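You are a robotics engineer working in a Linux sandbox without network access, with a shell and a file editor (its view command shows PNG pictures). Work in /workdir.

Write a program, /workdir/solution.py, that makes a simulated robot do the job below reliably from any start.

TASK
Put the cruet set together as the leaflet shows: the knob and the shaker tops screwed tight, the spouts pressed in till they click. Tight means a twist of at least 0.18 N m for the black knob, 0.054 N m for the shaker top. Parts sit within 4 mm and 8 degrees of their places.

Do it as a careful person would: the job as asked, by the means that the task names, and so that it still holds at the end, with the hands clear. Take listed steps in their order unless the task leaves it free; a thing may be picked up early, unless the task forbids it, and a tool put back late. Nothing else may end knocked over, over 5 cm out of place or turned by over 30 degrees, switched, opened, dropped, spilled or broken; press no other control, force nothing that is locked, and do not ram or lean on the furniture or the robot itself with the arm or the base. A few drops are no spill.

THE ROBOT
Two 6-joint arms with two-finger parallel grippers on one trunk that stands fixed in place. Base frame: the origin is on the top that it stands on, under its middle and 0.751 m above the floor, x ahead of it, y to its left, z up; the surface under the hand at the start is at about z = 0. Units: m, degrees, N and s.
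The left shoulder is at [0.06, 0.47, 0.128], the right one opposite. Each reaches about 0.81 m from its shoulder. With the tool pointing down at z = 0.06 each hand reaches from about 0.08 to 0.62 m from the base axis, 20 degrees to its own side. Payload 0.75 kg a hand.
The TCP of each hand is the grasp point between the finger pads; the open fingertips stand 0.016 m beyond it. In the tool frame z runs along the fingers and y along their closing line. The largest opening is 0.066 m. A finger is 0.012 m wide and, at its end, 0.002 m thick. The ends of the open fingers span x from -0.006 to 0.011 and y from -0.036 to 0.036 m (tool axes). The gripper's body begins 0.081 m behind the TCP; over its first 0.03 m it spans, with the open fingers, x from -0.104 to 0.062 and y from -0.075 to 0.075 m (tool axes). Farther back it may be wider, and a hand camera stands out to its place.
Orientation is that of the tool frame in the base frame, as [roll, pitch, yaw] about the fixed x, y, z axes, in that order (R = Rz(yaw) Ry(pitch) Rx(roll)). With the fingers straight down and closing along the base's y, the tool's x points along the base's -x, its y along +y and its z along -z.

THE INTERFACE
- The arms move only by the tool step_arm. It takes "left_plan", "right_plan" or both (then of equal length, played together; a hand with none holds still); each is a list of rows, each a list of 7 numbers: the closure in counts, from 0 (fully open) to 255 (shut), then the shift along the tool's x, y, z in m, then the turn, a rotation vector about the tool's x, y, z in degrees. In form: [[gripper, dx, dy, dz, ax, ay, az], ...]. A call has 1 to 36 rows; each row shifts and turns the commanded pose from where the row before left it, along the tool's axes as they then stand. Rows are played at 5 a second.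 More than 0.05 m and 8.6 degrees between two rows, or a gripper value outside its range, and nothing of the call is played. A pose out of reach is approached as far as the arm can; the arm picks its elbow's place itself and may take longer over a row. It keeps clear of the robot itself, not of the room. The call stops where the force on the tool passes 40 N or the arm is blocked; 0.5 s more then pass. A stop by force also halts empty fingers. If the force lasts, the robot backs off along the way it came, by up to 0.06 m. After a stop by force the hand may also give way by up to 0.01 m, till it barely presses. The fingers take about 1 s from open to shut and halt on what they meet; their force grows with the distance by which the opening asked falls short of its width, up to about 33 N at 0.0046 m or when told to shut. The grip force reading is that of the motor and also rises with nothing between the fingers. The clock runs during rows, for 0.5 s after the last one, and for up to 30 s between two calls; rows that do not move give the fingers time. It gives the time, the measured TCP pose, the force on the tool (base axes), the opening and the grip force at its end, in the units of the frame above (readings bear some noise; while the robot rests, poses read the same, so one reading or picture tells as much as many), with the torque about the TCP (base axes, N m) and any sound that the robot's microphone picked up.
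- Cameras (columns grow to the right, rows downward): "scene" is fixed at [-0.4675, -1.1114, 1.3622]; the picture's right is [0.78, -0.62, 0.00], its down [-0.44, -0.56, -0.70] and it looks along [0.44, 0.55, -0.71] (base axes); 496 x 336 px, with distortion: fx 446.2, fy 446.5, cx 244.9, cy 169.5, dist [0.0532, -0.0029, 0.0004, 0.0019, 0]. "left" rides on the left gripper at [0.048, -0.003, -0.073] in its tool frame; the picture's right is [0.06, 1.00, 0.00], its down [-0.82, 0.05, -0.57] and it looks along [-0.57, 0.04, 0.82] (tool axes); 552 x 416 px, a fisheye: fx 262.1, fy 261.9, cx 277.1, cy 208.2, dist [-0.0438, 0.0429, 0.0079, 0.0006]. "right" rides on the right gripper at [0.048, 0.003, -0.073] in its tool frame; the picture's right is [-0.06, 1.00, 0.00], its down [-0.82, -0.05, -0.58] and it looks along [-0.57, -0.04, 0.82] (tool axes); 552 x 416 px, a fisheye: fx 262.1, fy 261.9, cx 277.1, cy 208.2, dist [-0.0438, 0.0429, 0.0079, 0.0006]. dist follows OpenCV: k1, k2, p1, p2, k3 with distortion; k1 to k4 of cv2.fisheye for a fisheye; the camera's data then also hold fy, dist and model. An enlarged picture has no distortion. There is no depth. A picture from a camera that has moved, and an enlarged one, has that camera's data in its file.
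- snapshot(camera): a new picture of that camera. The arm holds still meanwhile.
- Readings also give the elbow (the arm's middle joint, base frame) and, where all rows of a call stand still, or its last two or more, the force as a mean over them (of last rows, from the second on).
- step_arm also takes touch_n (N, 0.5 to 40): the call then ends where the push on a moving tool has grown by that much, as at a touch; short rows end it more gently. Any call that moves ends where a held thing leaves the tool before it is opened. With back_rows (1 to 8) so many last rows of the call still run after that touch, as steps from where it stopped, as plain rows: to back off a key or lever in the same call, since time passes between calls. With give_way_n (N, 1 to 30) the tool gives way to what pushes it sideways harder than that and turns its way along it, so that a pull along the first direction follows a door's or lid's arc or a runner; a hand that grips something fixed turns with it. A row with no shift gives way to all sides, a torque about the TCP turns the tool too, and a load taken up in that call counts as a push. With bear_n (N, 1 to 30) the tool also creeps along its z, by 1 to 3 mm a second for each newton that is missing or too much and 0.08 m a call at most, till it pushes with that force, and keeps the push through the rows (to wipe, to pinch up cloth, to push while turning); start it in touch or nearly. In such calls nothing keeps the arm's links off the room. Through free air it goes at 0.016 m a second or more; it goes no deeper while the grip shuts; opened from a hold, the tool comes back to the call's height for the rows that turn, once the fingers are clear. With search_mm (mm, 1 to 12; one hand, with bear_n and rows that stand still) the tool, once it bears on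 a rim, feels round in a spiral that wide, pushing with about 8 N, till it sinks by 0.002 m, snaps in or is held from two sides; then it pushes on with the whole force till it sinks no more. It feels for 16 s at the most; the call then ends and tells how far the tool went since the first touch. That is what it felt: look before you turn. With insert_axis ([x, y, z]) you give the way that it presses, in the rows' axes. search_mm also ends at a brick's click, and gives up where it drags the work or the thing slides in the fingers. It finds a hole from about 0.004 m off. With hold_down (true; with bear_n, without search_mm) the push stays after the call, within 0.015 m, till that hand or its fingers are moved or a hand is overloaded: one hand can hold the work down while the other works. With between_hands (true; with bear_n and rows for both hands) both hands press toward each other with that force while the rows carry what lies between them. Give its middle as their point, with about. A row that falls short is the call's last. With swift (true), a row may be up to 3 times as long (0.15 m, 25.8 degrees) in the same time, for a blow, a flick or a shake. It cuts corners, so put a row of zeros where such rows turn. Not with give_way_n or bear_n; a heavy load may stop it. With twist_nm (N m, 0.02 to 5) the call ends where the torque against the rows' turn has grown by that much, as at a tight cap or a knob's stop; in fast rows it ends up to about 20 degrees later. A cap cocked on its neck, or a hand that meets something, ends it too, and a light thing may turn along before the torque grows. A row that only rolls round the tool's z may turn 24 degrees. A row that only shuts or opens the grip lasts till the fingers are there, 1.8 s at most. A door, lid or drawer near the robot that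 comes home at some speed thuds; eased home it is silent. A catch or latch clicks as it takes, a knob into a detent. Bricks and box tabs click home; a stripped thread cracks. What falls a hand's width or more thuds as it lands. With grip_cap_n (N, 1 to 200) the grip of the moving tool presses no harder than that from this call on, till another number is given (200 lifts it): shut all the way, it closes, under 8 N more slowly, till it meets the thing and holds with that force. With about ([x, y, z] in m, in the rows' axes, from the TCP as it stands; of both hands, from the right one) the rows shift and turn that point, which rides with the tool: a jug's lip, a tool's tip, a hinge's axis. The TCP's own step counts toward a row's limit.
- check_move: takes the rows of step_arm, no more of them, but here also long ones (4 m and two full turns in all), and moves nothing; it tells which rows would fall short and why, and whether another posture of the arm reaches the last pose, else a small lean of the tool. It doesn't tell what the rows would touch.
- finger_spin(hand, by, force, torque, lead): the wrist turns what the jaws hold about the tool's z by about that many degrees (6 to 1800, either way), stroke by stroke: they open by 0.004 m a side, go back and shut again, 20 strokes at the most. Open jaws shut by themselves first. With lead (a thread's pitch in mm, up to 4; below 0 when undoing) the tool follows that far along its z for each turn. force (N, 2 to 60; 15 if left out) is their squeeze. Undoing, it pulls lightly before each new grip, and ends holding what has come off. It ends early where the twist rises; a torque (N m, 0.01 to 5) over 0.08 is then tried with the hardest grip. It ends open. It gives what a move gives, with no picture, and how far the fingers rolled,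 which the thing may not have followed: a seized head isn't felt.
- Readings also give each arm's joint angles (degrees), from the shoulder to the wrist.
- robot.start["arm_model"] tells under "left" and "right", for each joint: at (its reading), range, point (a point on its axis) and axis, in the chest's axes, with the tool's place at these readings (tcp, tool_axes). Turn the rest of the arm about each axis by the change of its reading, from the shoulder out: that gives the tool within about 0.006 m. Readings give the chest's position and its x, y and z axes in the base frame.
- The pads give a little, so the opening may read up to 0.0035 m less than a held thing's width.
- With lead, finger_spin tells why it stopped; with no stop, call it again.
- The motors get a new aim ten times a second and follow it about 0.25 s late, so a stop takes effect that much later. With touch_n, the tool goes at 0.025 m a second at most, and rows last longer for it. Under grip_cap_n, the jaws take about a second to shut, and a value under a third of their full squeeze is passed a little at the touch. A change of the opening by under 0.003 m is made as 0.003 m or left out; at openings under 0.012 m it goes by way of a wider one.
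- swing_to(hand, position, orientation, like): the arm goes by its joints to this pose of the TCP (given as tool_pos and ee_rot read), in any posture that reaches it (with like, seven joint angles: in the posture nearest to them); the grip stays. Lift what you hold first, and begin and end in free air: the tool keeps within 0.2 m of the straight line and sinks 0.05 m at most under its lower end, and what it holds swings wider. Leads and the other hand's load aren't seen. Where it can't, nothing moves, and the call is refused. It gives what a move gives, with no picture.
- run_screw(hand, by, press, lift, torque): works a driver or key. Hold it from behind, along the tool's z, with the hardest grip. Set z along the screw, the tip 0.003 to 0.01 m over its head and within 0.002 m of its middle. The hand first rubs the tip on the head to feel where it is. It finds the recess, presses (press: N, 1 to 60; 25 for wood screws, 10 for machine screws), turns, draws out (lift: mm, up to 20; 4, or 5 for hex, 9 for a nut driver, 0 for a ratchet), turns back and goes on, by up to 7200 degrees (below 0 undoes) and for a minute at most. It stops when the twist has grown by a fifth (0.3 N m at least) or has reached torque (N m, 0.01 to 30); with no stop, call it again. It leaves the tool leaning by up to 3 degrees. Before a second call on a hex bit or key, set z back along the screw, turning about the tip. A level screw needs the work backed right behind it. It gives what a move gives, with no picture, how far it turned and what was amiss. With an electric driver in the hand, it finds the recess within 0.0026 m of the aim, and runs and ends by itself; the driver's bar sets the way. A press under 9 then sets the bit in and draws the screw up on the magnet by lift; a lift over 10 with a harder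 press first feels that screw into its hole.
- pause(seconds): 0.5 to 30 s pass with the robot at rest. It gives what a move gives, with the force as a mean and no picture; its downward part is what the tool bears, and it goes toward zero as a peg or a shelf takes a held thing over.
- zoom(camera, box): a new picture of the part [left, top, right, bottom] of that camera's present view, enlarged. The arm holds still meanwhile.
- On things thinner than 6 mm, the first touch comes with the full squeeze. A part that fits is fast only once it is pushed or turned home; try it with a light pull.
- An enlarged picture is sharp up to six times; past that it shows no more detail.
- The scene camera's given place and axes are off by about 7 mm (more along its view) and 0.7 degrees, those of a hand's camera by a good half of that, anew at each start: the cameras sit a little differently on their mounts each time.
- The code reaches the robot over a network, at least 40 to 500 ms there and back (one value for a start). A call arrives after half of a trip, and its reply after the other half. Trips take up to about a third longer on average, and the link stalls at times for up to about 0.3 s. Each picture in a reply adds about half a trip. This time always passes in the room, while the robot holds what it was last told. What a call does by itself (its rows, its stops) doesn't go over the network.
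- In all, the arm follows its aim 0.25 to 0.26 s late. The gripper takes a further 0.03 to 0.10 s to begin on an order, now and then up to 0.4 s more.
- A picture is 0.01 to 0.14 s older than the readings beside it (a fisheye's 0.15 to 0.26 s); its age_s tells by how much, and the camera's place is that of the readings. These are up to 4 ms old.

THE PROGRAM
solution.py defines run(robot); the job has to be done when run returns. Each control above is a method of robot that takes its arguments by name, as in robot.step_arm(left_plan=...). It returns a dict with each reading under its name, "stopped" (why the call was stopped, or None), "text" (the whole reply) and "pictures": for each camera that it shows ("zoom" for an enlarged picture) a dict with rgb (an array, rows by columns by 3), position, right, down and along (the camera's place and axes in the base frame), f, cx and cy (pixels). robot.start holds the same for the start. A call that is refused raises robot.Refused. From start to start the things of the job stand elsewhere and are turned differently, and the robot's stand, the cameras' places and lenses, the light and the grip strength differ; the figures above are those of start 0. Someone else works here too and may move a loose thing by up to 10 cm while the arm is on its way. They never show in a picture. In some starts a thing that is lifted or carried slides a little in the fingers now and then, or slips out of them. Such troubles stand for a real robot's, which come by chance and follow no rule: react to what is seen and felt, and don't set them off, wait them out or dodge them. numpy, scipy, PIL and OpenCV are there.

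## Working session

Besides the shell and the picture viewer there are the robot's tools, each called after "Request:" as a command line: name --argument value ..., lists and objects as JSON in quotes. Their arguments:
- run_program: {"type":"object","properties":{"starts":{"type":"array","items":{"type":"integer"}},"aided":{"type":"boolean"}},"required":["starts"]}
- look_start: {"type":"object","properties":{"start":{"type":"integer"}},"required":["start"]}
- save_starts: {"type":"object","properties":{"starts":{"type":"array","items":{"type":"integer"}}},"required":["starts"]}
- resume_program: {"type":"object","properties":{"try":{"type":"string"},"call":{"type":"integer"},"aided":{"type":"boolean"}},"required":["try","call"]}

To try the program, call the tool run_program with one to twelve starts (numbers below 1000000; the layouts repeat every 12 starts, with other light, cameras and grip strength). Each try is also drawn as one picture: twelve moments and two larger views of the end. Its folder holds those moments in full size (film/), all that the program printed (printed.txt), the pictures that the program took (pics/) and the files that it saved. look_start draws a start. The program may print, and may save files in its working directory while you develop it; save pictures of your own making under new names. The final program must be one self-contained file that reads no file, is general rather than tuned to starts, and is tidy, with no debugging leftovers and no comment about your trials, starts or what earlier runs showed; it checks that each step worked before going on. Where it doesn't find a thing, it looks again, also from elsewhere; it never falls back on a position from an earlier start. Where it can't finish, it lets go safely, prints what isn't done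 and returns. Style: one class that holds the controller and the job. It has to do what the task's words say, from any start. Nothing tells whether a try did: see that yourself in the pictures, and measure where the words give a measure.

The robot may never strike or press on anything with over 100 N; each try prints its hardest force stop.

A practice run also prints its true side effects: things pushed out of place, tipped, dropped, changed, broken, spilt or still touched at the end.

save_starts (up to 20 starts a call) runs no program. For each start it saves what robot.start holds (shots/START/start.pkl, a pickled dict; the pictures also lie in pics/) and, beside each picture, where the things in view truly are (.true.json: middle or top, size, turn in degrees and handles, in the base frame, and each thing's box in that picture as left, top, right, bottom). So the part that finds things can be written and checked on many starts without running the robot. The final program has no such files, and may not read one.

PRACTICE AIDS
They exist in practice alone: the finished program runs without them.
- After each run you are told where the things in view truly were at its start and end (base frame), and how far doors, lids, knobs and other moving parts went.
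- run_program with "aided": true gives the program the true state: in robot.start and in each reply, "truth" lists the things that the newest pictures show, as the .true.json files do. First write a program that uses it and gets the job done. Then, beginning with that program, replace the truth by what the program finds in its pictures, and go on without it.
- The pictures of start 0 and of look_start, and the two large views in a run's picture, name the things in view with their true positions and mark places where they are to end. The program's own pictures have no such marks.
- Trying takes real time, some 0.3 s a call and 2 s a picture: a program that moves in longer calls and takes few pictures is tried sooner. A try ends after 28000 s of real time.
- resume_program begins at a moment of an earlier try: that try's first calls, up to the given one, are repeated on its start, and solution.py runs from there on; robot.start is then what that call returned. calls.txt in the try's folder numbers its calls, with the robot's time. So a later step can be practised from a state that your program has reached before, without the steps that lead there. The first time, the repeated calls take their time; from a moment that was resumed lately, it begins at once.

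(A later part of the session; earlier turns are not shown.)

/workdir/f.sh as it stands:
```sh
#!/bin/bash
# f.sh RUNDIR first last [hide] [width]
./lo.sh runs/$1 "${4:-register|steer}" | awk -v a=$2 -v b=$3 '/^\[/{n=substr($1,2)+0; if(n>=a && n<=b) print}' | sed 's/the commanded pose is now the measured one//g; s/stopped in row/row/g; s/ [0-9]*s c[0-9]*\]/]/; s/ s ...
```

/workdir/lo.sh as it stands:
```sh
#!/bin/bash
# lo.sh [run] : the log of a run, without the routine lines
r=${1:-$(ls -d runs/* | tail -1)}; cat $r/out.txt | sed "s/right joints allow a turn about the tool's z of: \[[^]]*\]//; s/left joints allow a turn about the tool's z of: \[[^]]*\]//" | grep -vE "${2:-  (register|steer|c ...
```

```bash
cd /workdir && ./f.sh 055_start53 1010 1085 'steer|reach_for|inspect' 150 | cut -c1-130; sed -n '/^STEPS/,$p' src/a_x_shapes.py | head -75
```

```text
[1016] pick liner right lean -30 h 49 touch 11 merit 2.17 at [ 402.9 -242.3   23.4] z [-4.9  7.1 -5.1]
[1024]    check_grip liner sup 0.86 n 43 d [-0.7  0.1 -0.4] rot [-0.1  0.5 -0.5]
[1024]   width 26.5 force 20.7
[1027]    check_grip liner sup 0.92 n 43 d [-0.1  0.  -0.3] rot [-0. -0.  0.]
[1029]    register pot sup 0.00 n 0 d [0. 0. 0.] rot [0. 0. 0.]
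[1032]    register pot sup 0.83 n 54 d [ 0. -0. -0.] rot [-0.  0.  0.]
[1032]    sight_in liner sup 0.87 n 126 d [-0.8 -0.7  1.4] rot [ 0.8  0.2 -0. ]
[1036]    register pot sup 0.78 n 57 d [ 0. -0. -0.] rot [ 0. -0.  0.]
[1036]    sight_in liner sup 0.86 n 225 d [ 0.1 -0.1  1.9] rot [0.8 0.2 0. ]
[1039]   lower to 35.1 short 3.8 off [0.5 0.6] F [-1.3, -1.7, 6.3]
[1040]   circle 1.0 at 34.4 short 3.8 off [0.9 1.8] F [-1.8, -2.1, 4.7]
[1041]   circle 1.6 at 34.4 short 3.1 off [0.2 0.9] F [-1.7, -4.6, 4.3]
[1042]   circle 2.2 at 34.4 short 2.4 off [0.5 0.5] F [0.4, 3.3, 0.1]
[1043]   circle 2.8 at 34.4 short 1.8 off [0.7 0.3] F [0.7, 4.1, -0.4]
[1044]   lower to 27.2 short 7.9 off [1.8 2.1] F [-1.1, -3.4, 11.7]
[1045]   circle 1.0 at 30.6 short 4.6 off [1.8 1.6] F [0.7, 4.6, 2.2]
[1046]   circle 1.6 at 30.6 short 4.6 off [1.8 1.7] F [1.4, 3.5, 2.3]
[1047]   circle 2.2 at 30.6 short 4.3 off [1.3 1.3] F [-1.0, -5.4, 6.0]
[1048]   circle 2.8 at 30.6 short 4.4 off [1.3 1.4] F [-0.5, -3.2, 3.8]
[1049]   circle 3.4 at 29.6 short 5.3 off [1.8 2.5] F [-1.8, -3.5, 7.5]
[1050]   circle 1.8 at 27.1 short 7.3 off [2.9 2.4] F [-1.9, -3.8, 8.1]
[1051]   circle 4.0 at 29.6 short 4.1 off [1.  0.7] F [-1.4, -3.6, 5.5]
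[1052]   circle 2.6 at 27.1 short 6.3 off [1.4 1.3] F [-1.4, -5.4, 9.3]
[1067] STOP step_arm press_in press_in row 3 (right hand): the force on the tool passed its limit at 46 N (the readings are from a
[1067] SETBACK the right arm was stopped: row 3 (right hand): the force on the tool passed its limit at 46 N (the readings are fro
[1072] ===== liner 1
[1080]    register pot sup 0.78 n 53 d [-0. -0. -0.] rot [ 0. -0.  0.]
[1080]    see_in_seat liner sup 0.88 n 58 d [-0.7 -0.   2. ]
[1080]   seen height 2.0
[1082]    register pot sup 0.75 n 55 d [-0. -0.  0.] rot [ 0.  0. -0.]
[1082]    see_in_seat liner sup 0.90 n 57 d [-0.5 -0.1  1.7]
[1082]   seen height 1.7
[1082] DONE liner liner [0, -1, 2] t2
[1082] ===== lid 0
STEPS = {name: Record(name=name, carrier=carrier, place=np.array(place) * MM, depth=depth * MM) for name, carrier, place, depth in (
    ("rack", "stand", (0, 0, 14), 140), ("stem", "stand", (0, 0, 66), 116), ("collar", "stand", (0, 0, 161), 21),
    ("knob", "stand", (0, 0, 171), 11), ("oil", "rack", (22, 70, 0), 32), ("vinegar", "rack", (22, -70, 0), 32),
    ("spout 1", "oil", (0, 0, 96), 12), ("spout 2", "vinegar", (0, 0, 96), 12), ("salt", "rack", (-50, 78, 0), 32),
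    ("pepper", "rack", (-50, 26, 0), 32), ("sugar", "rack", (-50, -26, 0), 32), ("top 1", "salt", (0, 0, 58), 10),
    ("top 2", "pepper", (0, 0, 58), 10), ("top 3", "sugar", (0, 0, 58), 10), ("pot", "rack", (-50, -78, 0), 32),
    ("liner", "pot", (0, 0, 5), 41), ("lid", "liner", (0, 0, 47), 7), ("dipper", "lid", (0, 0, -10), 26))}
HOVER = 0.007
PICK_PLAY, RELEASE_PLAY = 0.006, 0.004
# Room for taking a thing, from ample to tight: the fingers' play round it, and what they keep from other things.
AMPLE, NARROW, TIGHT = (PICK_PLAY, 1.5 * MM), (0.004, 0.3 * MM), (0.0025, -MM)


def grasp_options(shape):
    """Ways to hold a shape across its axis: the tool's lean, its pose for yaw 0, the width, and the length of pad in touch."""
    options = []
    for low, high, radius in GRIP_BANDS[shape.name]:
        line = np.arange(low + 0.5, high)
        heights = np.arange(high + 2, low, -max(2.5, (high - low) / 5))
        for lean, height, depth in itertools.product(range(-165, 181, 15), heights, (11, 5)):
            frame = tool_frame(0.0, lean * DEG)
            position = (height * UP - frame @ [PAD_CENTRE / MM * (lean % 180 != 0), 0, depth]) * MM
            x, _, z = ((line[:, None] * UP - position / MM) @ frame).T
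            touch = ((z < 16) & (z > -4) & (abs(x - 3.5) < 5 + 0.25 * (16 - z))).sum()
            balls = hand_balls((2 * radius + 2) * MM)
            gap = distance_to(shape.solids, position + balls[:, :3] @ frame.T, 0.05) - balls[:, 3]
            inside = (shape.hull - position) @ frame
            if touch >= 6 and gap.min() > -0.5 * MM and gap[2 * len(FINGER_BALLS):].min() > 0.006:
                options.append(Record(lean=lean, position=position, frame=frame, width=2 * radius * MM, touch=touch * MM,
                                      play=PICK_PLAY, height=height * MM, retreat=min(FINGERTIP - inside[:, 2].min(), 0.045) + 0.008))
    return options


def spun(grasp, yaw):
    """A grasp turned round the thing's axis."""
    spin = turn_about(2, yaw)
    return Record(**{**vars(grasp), "position": spin @ grasp.position, "frame": spin @ grasp.frame})


def swept_balls(grasp, play):
    """Balls, in the thing's frame, of a hand that shuts on it or opens and backs away."""
    balls = np.vstack([hand_balls(grasp.width)] + [hand_balls(grasp.width + 2 * play) - [0, 0, back, 0] for back in (0, 0.015, 0.04)])
    balls[:, :3] = grasp.position + balls[:, :3] @ grasp.frame.T
    return balls


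# A thread: how high the part sits before it takes, its turn from there to the seat, how much further it is turned because
# its carrier turns along, the push and the twist (with a margin for the wrist's friction) for tightening, the turn between
# readings of the twist, over how many of them it is averaged, the tool's leans, and the length of pad that may touch.
THREADS = {"knob": Record(start=0.007, full_turn=2160 * DEG, extra_turn=-np.inf, push=12, twist=0.32, step=16 * DEG, readings=1,
                          leans=(-30, -15, 0, 15, 30), touch=(8.5 * MM, 16 * MM)),
           "top": Record(start=0.0065, full_turn=720 * DEG, extra_turn=290 * DEG, push=19, twist=0.08, step=30 * DEG, readings=3,
                         leans=(-30, -15, 15, 30), touch=(7.5 * MM, 9.5 * MM))}
CLOCKWISE = -np.arange(72) * 5 * DEG
# Radius of each circle with which a caught part is rubbed in, and how much deeper the hand aims meanwhile.
RUBS = np.array([(1.0, 4.5), (1.6, 4.5), (2.2, 4.5), (2.8, 4.5), (3.4, 5.5), (1.8, 8), (4.0, 5.5), (2.6, 8)]) * MM
# The liner binds in the pot unless it is turned just so: the angles at which it is tried before each rub.
TRIAL_TURNS = np.array([10, -10, 3, 13, -7, 0, 10, -10]) * DEG
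LIGHT_PUSH = 3
STANDOFF = 0.03
GRIP_FORCE, HARD_GRIP = 22, 200
# Where the stand is put for the work: both hands reach all of it there.
WORK_PLACE = np.array([0.265, 0.005, 0.0])
ATTEMPTS = 6
# Heights over its seat up to which a part counts as home, a spout as snapped in though no click was heard,
# and a part that has to be screwed or pressed home as started.
SEATED, SNAPPED = 0.003, 0.0013
STARTED = {"knob": 0.0095, "top": 0.0095, "spout": 0.0095, "liner": 0.039, "lid": 0.0045, "dipper": 0.02}
```

```bash
cd /workdir && ./f.sh 055_start57 1225 1275 'steer|reach_for' 150 | cut -c1-130; ls runs/055_start57/pics | tail -5; ls runs/055_start57/ | head -50 | tr '\n' ' '; cat t_v.py; sed -n 30,70p lib.py
```

```text
[1225]   lower to 30.8 short -0.1 off [2.6 0.2] F [1.4, 1.9, -3.3]
[1226]   lower to 30.8 short 0.9 off [2.1 0.7] F [1.0, 4.3, -0.4]
[1227]   circle 1.8 at 21.3 short 6.2 off [4.  3.2] F [-0.5, -4.0, 9.2]
[1228]   lower to 30.8 short 0.0 off [1.9 1. ] F [0.1, 2.3, -3.3]
[1229]   lower to 30.8 short 0.1 off [0.3 1. ] F [1.2, 2.6, -0.5]
[1230]   circle 4.0 at 23.8 short 3.2 off [2.  2.1] F [1.8, 4.1, 0.7]
[1231]   lower to 18.0 short 8.7 off [2.6 3.8] F [-1.0, -3.6, 13.5]
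[1232]   lower to 28.2 short -0.9 off [0.2 0.7] F [0.7, 0.1, -1.8]
[1233]   lower to 28.2 short 1.1 off [0.6 1.2] F [0.5, 1.8, -1.5]
[1234]   circle 1.0 at 22.2 short 4.6 off [2.3 2.7] F [2.1, 3.2, 2.3]
[1235]   circle 1.6 at 22.2 short 4.5 off [2.3 2.5] F [1.2, 2.9, 0.3]
[1236]   lower to 28.2 short -0.8 off [0.6 1. ] F [1.3, 1.7, -3.1]
[1237]   lower to 28.2 short 0.1 off [1.5 0.4] F [0.3, -0.2, -1.7]
[1238]   circle 2.2 at 22.2 short 3.9 off [2.  1.5] F [-1.5, -3.5, 5.3]
[1239]   lower to 28.2 short 0.1 off [ 0.4 -0. ] F [1.7, 0.8, -2.4]
[1240]   lower to 28.2 short -0.8 off [-1.   0.1] F [0.9, 2.6, -1.2]
[1241]   circle 2.8 at 22.2 short 3.8 off [1.3 3.5] F [0.5, -1.2, 2.8]
[1242]   lower to 28.2 short -1.1 off [-0.5  0.7] F [0.8, 3.3, -3.0]
[1243]   lower to 28.2 short -1.3 off [ 2.3 -0.9] F [0.4, -2.6, -1.5]
[1244]   circle 3.4 at 21.2 short 3.8 off [2.6 0.3] F [0.4, 1.3, 2.6]
[1245]   lower to 28.2 short -0.1 off [ 2.3 -0.1] F [1.5, -0.8, -2.7]
[1246]   lower to 28.2 short -0.2 off [1.7 0.3] F [1.2, 2.0, -0.8]
[1247]   circle 1.8 at 18.7 short 6.4 off [3.3 2.6] F [0.7, 1.9, 4.5]
[1248]   lower to 28.2 short -0.6 off [1.6 0.3] F [1.2, 1.5, -3.4]
[1249]   lower to 28.2 short -0.3 off [-0.   0.6] F [-0.7, 2.6, -2.1]
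[1250]   circle 4.0 at 21.2 short 3.5 off [1.4 2.1] F [-0.2, -3.0, 7.6]
[1251]   circle 2.6 at 18.7 short 5.6 off [2.5 3.5] F [-0.9, -3.7, 8.3]
[1252]   lower to 15.4 short 9.1 off [2.8 3.5] F [-1.2, -2.6, 13.4]
[1253]   lower to 25.9 short -0.5 off [-0.   0.2] F [0.8, 1.9, -3.3]
[1254]   lower to 25.9 short -0.5 off [-0.   0.2] F [0.3, 1.9, -2.3]
[1255]   circle 1.0 at 19.9 short 4.2 off [1.3 2.3] F [1.0, 1.8, 1.4]
[1256]   circle 1.6 at 19.9 short 4.0 off [0.4 1.3] F [-0.4, -3.9, 5.5]
[1257]   lower to 25.9 short 0.3 off [ 0.1 -0.1] F [1.1, 1.4, -3.1]
[1258]   lower to 25.9 short -1.2 off [ 0.9 -0.5] F [-0.9, -2.3, -0.2]
[1259]   circle 2.2 at 19.9 short 3.9 off [1.6 1.5] F [0.4, 1.1, 1.7]
[1260]   lower to 25.9 short -0.6 off [ 0.7 -0.7] F [0.8, 0.3, -4.1]
[1261]   lower to 25.9 short -0.6 off [-0.2  0.3] F [0.5, 3.2, -2.2]
[1262]   circle 2.8 at 19.9 short 3.8 off [1.6 2.5] F [1.4, 2.7, 2.3]
[1263]   circle 3.4 at 18.9 short 4.2 off [1.3 2.3] F [-1.9, -2.6, 4.4]
[1264]   lower to 25.9 short -0.7 off [-0.8  0.1] F [1.5, 0.4, -2.4]
[1265]   lower to 25.9 short -0.7 off [ 1.4 -1. ] F [0.2, -1.6, -2.3]
[1266]   circle 1.8 at 16.4 short 6.3 off [1.8 1.8] F [2.1, 1.6, 3.2]
[1267]   lower to 25.9 short -1.3 off [ 1.  -0.5] F [0.6, 0.9, -2.8]
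[1268]   lower to 25.9 short -0.2 off [-0.4 -0.1] F [0.4, 3.0, -1.0]
[1269]   circle 4.0 at 18.9 short 3.2 off [2.9 1.5] F [0.2, 3.3, 0.6]
[1270]   lower to 13.1 short 8.5 off [2.6 4.1] F [0.3, -2.1, 12.5]
[1271]   lower to 23.1 short 0.1 off [-0.8 -0.3] F [0.1, 0.7, -3.5]
[1272]   lower to 23.1 short 0.1 off [-0.7 -0.3] F [0.0, -2.5, -0.5]
[1273]   circle 1.0 at 17.1 short 3.9 off [1.1 1.5] F [0.1, -2.4, 3.9]
[1274]   circle 1.6 at 17.1 short 3.9 off [1.7 2. ] F [-0.6, -2.7, 6.2]
[1275]   circle 2.2 at 17.1 short 3.3 off [0.6 1.7] F [-0.3, -2.5, 3.8]
976_zoom.png
979_zoom.json
979_zoom.png
991_zoom.json
991_zoom.png
calls.txt ck_0118_survey.pkl ck_0139_setback.pkl ck_0183_setback.pkl ck_0187_setback.pkl ck_0214_stand.pkl ck_0261_rack.pkl ck_0304_stem.pkl ck_0337_collar.pkl ck_0466_knob.pkl ck_0498_oil.pkl ck_0534_vinegar.pkl ck_0583_spout1.pkl ck_0617_spout2.pkl ck_0652_salt.pkl ck_0667_setback.pkl ck_0730_pepper.pkl ck_0767_sugar.pkl ck_0781_setback.pkl ck_0890_top1.pkl ck_1002_top2.pkl ck_1107_top3.pkl ck_1140_pot.pkl ck_1325_setback.pkl ck_1367_setback.pkl ck_1401_setback.pkl ck_1435_liner.pkl ck_1462_lid.pkl ck_1494_dipper.pkl ck_1500_end.pkl film film.png film_0120_leaf.jpg film_0121_leaf.jpg out.txt pics printed.txt solution.py tr views.pkl # t_v.py RUNDIR call... : the full pictures of those calls
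from lib import *
d='runs/'+sys.argv[1]; j=ck(sorted(glob.glob(d+'/ck_*'))[0]); calls=list(map(int,sys.argv[2:]))
V=[v for v in load_views(j,d,min(calls),max(calls)) if v.call in calls]
for v in V:
    print(v.call,v.arm.name,[(k,np.round(np.array(t['centre'])*1000),t.get('tilt'),t.get('yaw')) for k in os.environ.get('K','rack').split(',') for t in v.truth.get(k,[])])
cv2.imwrite('v/t.jpg',grid([label(bright(v.rgb),str(v.call)) for v in V],3))
    im=bright(j.sample(view.rgb,project(view,P)))
    p,t,w=(a[0] for a in outline(sh,((view.centre-fit.position)@fit.frame)[None])); p=fit.position+p[w>0]@fit.frame.T
    ok=j.unblocked(view,p,ROBOT_SOLIDS if solids is None else solids)
    l=(p-view.centre)@ax; uv=-l[:,:2]/l[:,2:]*norm(c-view.centre)/rad*(size-1)/2+(size-1)/2
    for q,o in zip(uv,ok): cv2.circle(im,tuple(np.round(q*16).astype(int).tolist()),12,(255,0,255) if o else (128,64,0),-1,cv2.LINE_AA,4)
    return im
def label(im,t): cv2.putText(im,t,(2,11),0,.38,(0,255,255),1); return im
def load_views(j, d, lo=1, hi=10**6):
    """views of a run (from views.pkl, or rebuilt from the wide pictures' json)"""
    arms={a.name:a for a in j.arms}; out=[]
    if os.path.exists(d+'/views.pkl'):
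        f=open(d+'/views.pkl','rb'); files={}
        for p in glob.glob(d+'/pics/*.json'):
            if 'true' not in p: c=json.load(open(p)); files[tuple(np.round(c['position'],4)),round(c['cx'],1)]=p[:-4]+'png'
        while True:
            try: r=pickle.load(f)
            except EOFError: break
            if lo<=r['call']<=hi:
                v=Record(**r); v.arm=arms[r['arm']]; v.postures=[(arms[n],q,o) for n,q,o in r['postures']]
                v.rgb=cv2.imread(files[r['key']])[:,:,::-1].copy(); v.centre,v.frame=j.camera_pose(v.arm,v.reading); out.append(v)
        return out
    for p in sorted(glob.glob(d+'/pics/*.json'),key=lambda p:int(os.path.basename(p).split('_')[0])):
        n,cam=os.path.basename(p)[:-5].split('_')[:2]
        if cam in arms and lo<=int(n)<=hi:
            pic=json.load(open(p)); pic['rgb']=cv2.imread(p[:-4]+'png')[:,:,::-1].copy(); a=arms[cam]
            fr=j.picture_frame(pic)@a.mount[1].T; a.reading=inverse(a.nominal,pic['position']-fr@a.mount[0],fr)[0]; a.opening=.066; a.other.reading=j.rest_posture(a.other)
            v=j.make_view(a,pic); v.call=int(n); out.append(v)
    return out
```

```bash
cd /workdir && grep -E "(reach_for|check_grip|inspect) (liner|pot)|register pot" runs/055_start55/out.txt | cut -c1-60 | head -12; python3 - <<'E'
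import cv2,glob,numpy as np
fs=sorted(glob.glob('/workdir/runs/055_start5*/film_*_leaf.jpg')); print(fs)
ims=[cv2.resize(cv2.imread(f),(552,416)) if cv2.imread(f).shape[0]!=416 else cv2.imread(f) for f in fs]
print([cv2.imread(f).shape for f in fs])
rows=[np.hstack(ims[i:i+4]) for i in range(0,len(ims)//4*4,4)]
cv2.imwrite('/workdir/v/leaf.jpg',np.vstack(rows))
E
```

```text
[55 128s c54]    inspect liner merit 0.70 lead 18.19 sup 0.8
[67 150s c57]    inspect pot merit 0.75 lead 41.68 sup 0.87 
[970 1951s c186]    inspect pot merit 0.70 lead 32.92 sup 0.
[973 1958s c187]    reach_for pot sup 0.90 n 68 d [-1.4 -1. 
[978 1964s c187]    check_grip pot sup 0.83 n 65 d [-1.2  0.
[980 1971s c187]    check_grip pot sup 0.82 n 62 d [-0.3 -0.
[1005 2017s c192]    inspect liner merit 0.63 lead 19.49 sup
[1008 2024s c193]    reach_for liner sup 0.89 n 72 d [ 0.1 -
[1013 2029s c193]    check_grip liner sup 0.81 n 65 d [ 0.1 
[1017 2045s c194]    check_grip liner sup 0.86 n 65 d [0.4 0
[1019 2047s c194]    register pot sup 0.77 n 41 d [ 0. -0. -
[1022 2051s c195]    register pot sup 0.83 n 55 d [ 0.  0. -
['/workdir/runs/055_start52/film_0077_leaf.jpg', '/workdir/runs/055_start52/film_0078_leaf.jpg', '/workdir/runs/055_start53/film_0069_leaf.jpg', '/workdir/runs/055_start53/film_0070_leaf.jpg', '/workdir/runs/055_start54/film_0085_leaf.jpg', '/workdir/runs/055_start54/film_0086_leaf.jpg', '/workdir/runs/055_start55/film_0098_leaf.jpg', '/workdir/runs/055_start55/film_0099_leaf.jpg', '/workdir/runs/055_start56/film_0138_leaf.jpg', '/workdir/runs/055_start56/film_0139_leaf.jpg', '/workdir/runs/055_start57/film_0120_leaf.jpg', '/workdir/runs/055_start57/film_0121_leaf.jpg']
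[(552, 552, 3), (552, 552, 3), (552, 552, 3), (552, 552, 3), (552, 552, 3), (552, 552, 3), (552, 552, 3), (552, 552, 3), (552, 552, 3), (552, 552, 3), (552, 552, 3), (552, 552, 3)]
```

View /workdir/v/leaf.jpg

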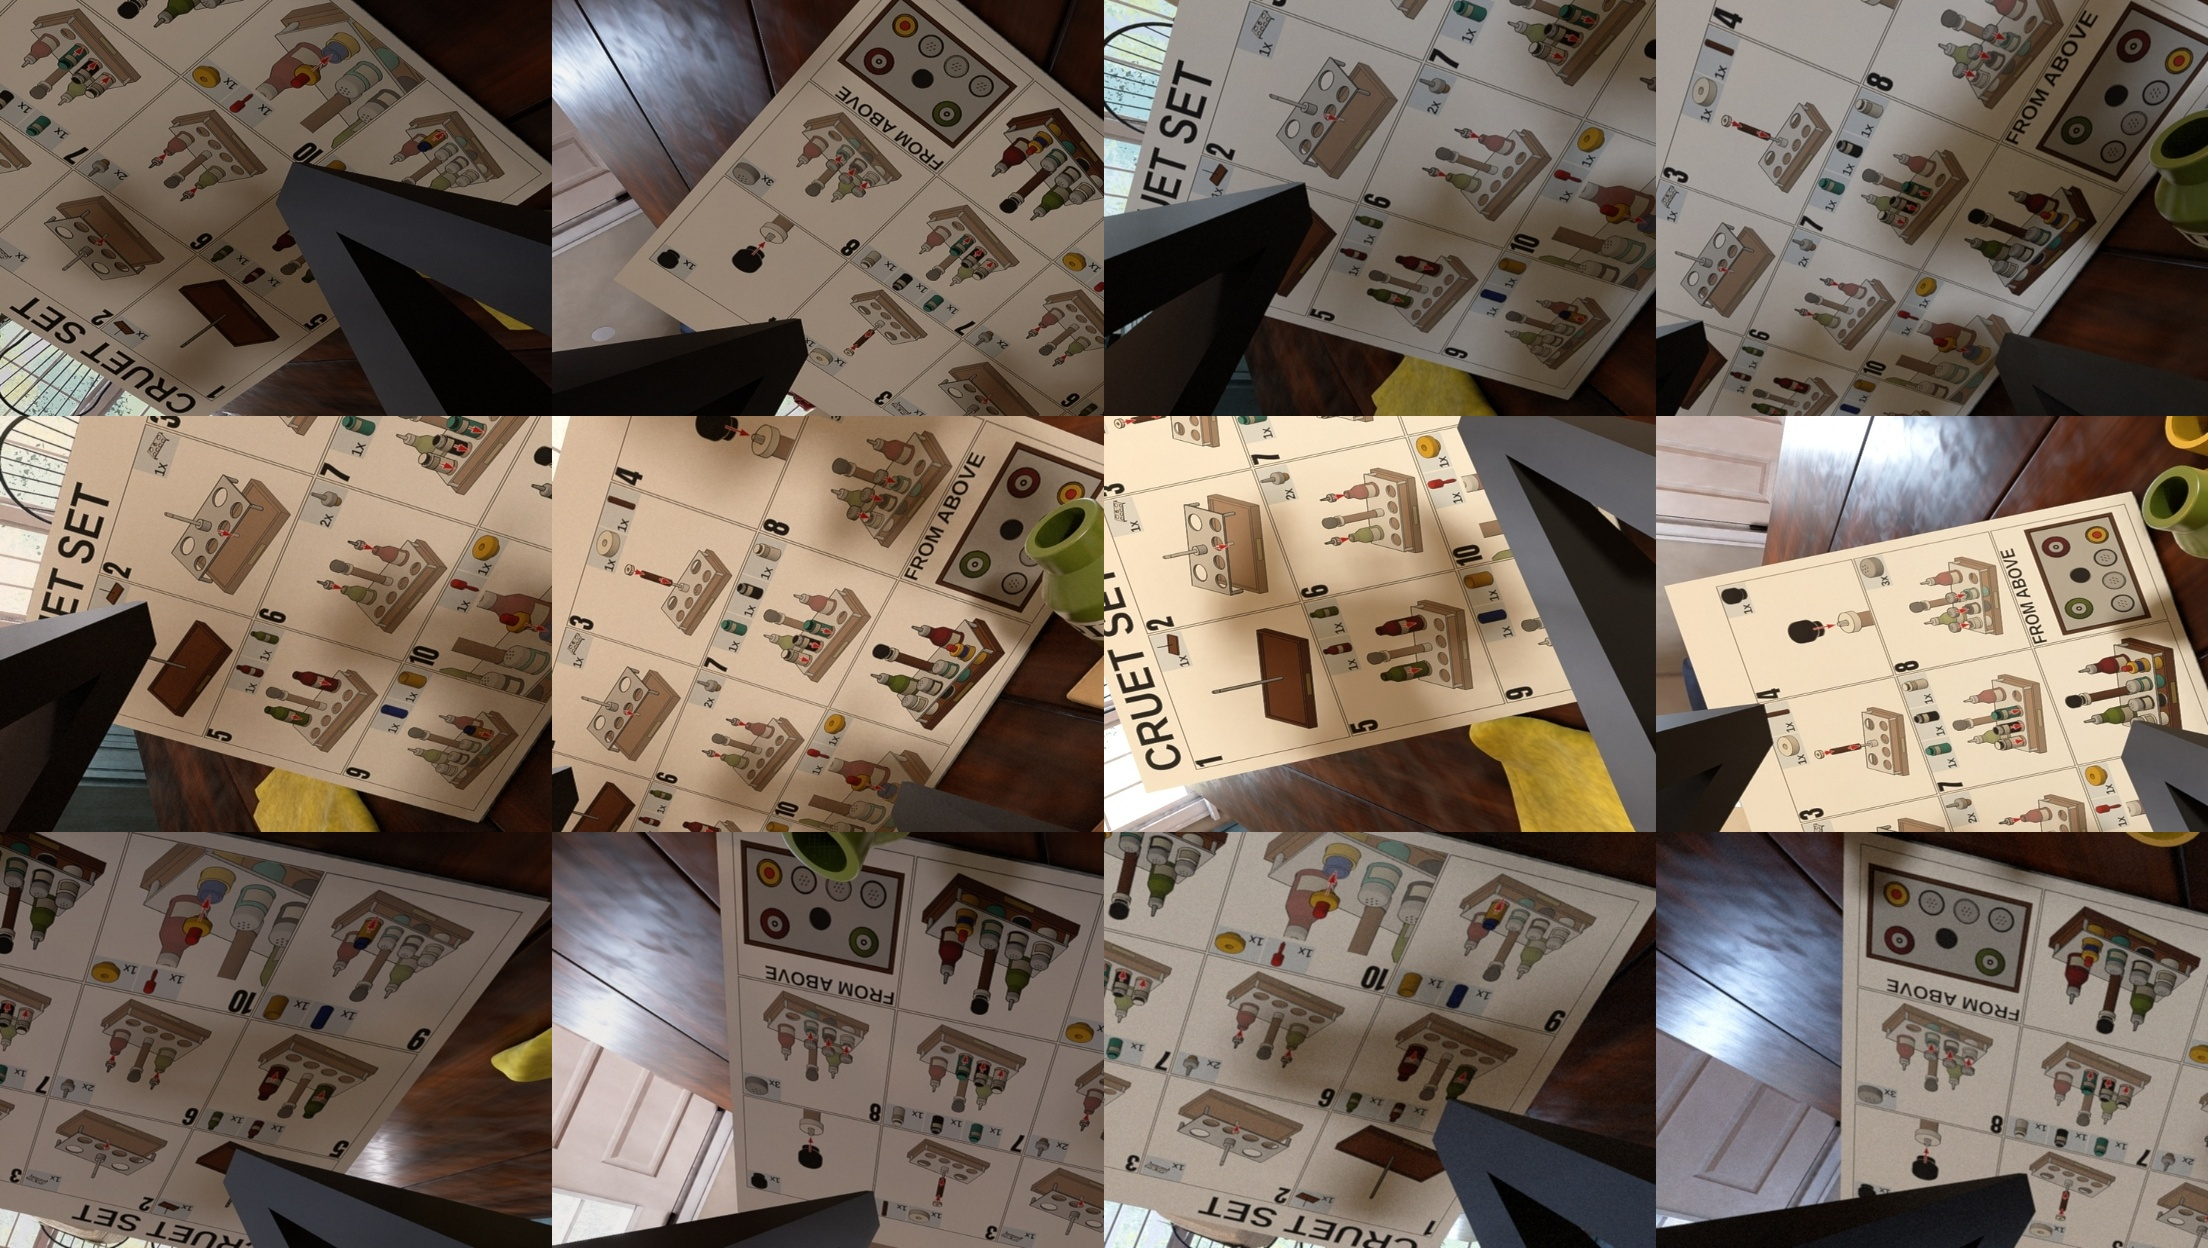

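```bash
cd /workdir && K=liner,pot python3 t_v.py 055_start55 973 978 1008 1013 1019 1022
```

```text
973 right [('liner', array([274., 190.,  37.]), 0, -90.0), ('pot', array([ 425., -256.,   33.]), 0, -171.0)]
978 right [('liner', array([274., 190.,  37.]), 0, -90.0), ('pot', array([ 425., -258.,   58.]), 0, -171.0)]
1008 left [('liner', array([274., 190.,  37.]), 0, -90.0), ('pot', array([199., -66.,  37.]), 0, -94.0)]
1013 left [('liner', array([275., 190.,  63.]), 1, -90.0), ('pot', array([199., -66.,  37.]), 0, -94.0)]
1019 left [('liner', array([196., -66.,  95.]), 0, -96.0), ('pot', array([199., -66.,  37.]), 0, -94.0)]
1022 right [('liner', array([196., -66.,  95.]), 0, -96.0), ('pot', array([199., -66.,  37.]), 0, -94.0)]
```

View /workdir/v/t.jpg

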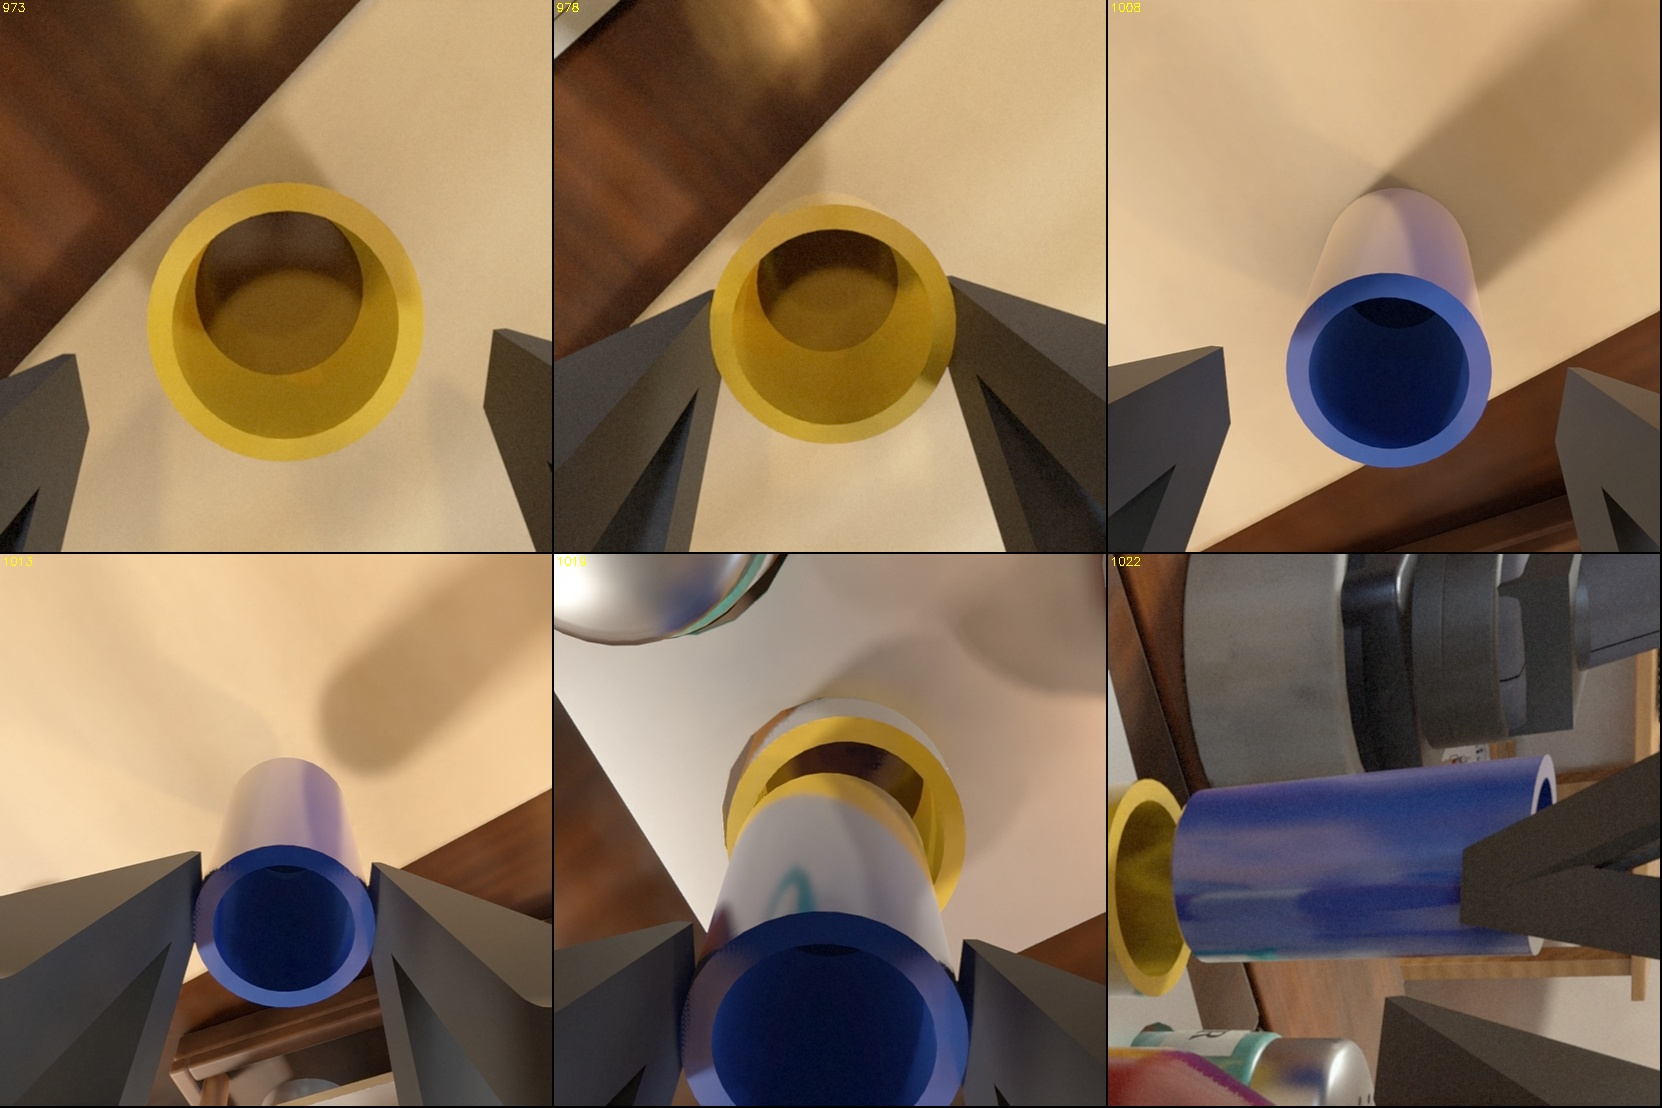

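```bash
cd /workdir && grep -h -B4 "STOP" runs/055_start53/out.txt | sed -n 6,12p | cut -c1-420; grep -h -B4 "^\[781.*STOP" runs/055_start57/out.txt | cut -c1-420; ./f.sh 055_start54 408 445 'steer' 160; sed -n 416,430p runs/055_start54/calls.txt | cut -c1-200
```

```text
--
[483 1127s c113]   handover right 120 h 20 -> (15, 38, array([350.7, -65. , 164.6]))
[483 1127s c113] pick spout 2 right lean 120 h 20 touch 11 merit -0.03 at [ 188.6 -343.9   20.1] z [-1.5 -0.1 -9.9]
[487 1139s c113]    reach_for spout sup 0.78 n 93 d [-0.1 -0.6 -0.4] rot [-0.  -0.1  0.1] sh [0.] sd [0.6 0.4 0.7]
[488 1141s c113]   steer 1 [-0.2 -0.3  0.1]
[489 1142s c113] STOP step_arm move_straight steer None | right hand out of reach, approached as far as the arm can: row 3 (row 3: the arm would meet the robot's body; short by 0.007 m and 0.0 degrees) right joints allow a turn about the tool's z of: [0.0, -30.0] [299.6 420.3 300.8] [ 169.2 -345.6   29.9]
--
[775 1742s c198]    inspect top merit 0.63 lead 58.09 sup 0.77 d [ 0.9 -0.1  0.2] tilt 1 TRUE [-2.9 -1.2  1.8] tilt 0
[775 1742s c198] pick top 1 left lean 0 h 10 touch 8 merit 2.46 at [190.9 374.2   9.2] z [  0.  -0. -10.]
[779 1753s c199]    reach_for top sup 0.75 n 53 d [-0.8  0.6 -0.1] rot [-0.1  0.  -0. ] sh [0.] sd [0.4 0.5 0.6]
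[780 1755s c199]   steer 1 [-0.8 -0.1 -0.2]
[781 1756s c199] STOP step_arm move_straight steer None | left hand out of reach, approached as far as the arm can: row 2 (row 2: the arm would meet the robot's body; short by 0.008 m and 0.0 degrees) left joints allow a turn about the tool's z of: [0.0, -30.0] [189.3 374.4  39.1] [ 301.3 -419.9  299.2]
[408]   lower to 27.4 short 2.4 off [0.8 1.3] F [2.7, 5.5, -0.7]
[409]   circle 1.0 at 25.3 short 1.2 off [1. 1.] F [-1.0, -3.5, -1.9]
[410]   lower to 17.5 short 1.3 off [0.5 1. ] F [-0.5, -1.0, 0.7]
[411]   lower to 9.8 short 1.3 off [0.3 0.6] F [-0.8, -0.5, 0.8]
[412]   lower to -2.5 short 2.8 off [0.4 0.2] F [-0.1, 0.4, 8.5]
[416]    register rack sup 0.85 n 239 d [ 0.  0. -0.] rot [-0.  0. -0.]
[416]    see_in_seat oil sup 0.71 n 72 d [ 0.3  0.2 -0.4]
[416]   seen height -0.4
[416] DONE oil oil [2, 1, 0] t0
[416] ===== vinegar 0
[420]    inspect set merit 0.44 lead 0.00 sup 0.65 d [0.1 1.7 0.9] tilt 0 
[421] SETBACK no free way for the right arm @ fit_part>find_part>locate><genexpr>>inspect>close_view>go_and_see>travel
[422] ===== vinegar 1
[425] SETBACK no free way for the right arm @ fit_part>locate_set>locate><genexpr>>inspect>close_view>go_and_see>travel
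[426] ===== vinegar 2
[430]    inspect set merit 0.57 lead 0.00 sup 0.71 d [ 1.1 -0.5  1.3] tilt 0 
[434]    inspect vinegar merit 0.52 lead 73.14 sup 0.78 d [ 0.4  0.7 -0.9] tilt 0 TRUE [-0.6  2.8 -0.6] tilt 0
[434] pick vinegar right lean 0 h 45 touch 20 merit 3.54 at [ 437.6 -374.8   11.6] z [ -0.  -0. -10.]
[437]    reach_for vinegar sup 0.81 n 71 d [-0.2 -0.7 -0.4] rot [-0.  -0.2  0. ]
[442]    check_grip vinegar sup 0.66 n 78 d [-0.1  0.  -0.4] rot [0.2 0.1 0. ]
[442]   width 43.0 force 18.6
[443] SOUND thud
[443] STOP step_arm drive travel row 8 (right hand): the held thing left the tool;  |  heard: thud row 8 (right hand): the he
[443] SETBACK the right arm was stopped: row 8 (right hand): the held thing left the tool;  @ fit_part>put_in>line_up>carry>travel>drive
[445] ===== vinegar 3
416 952.0 s zoom
417 966.6 s step_arm
418 966.7 s zoom
419 980.9 s step_arm
420 981.1 s zoom
421 1000.5 s step_arm
422 1002.9 s pause
423 1013.9 s step_arm
424 1014.1 s zoom
425 1018.6 s step_arm
426 1021.0 s pause
427 1031.1 s step_arm
428 1031.2 s zoom
429 1035.8 s step_arm
430 1035.9 s zoom
```

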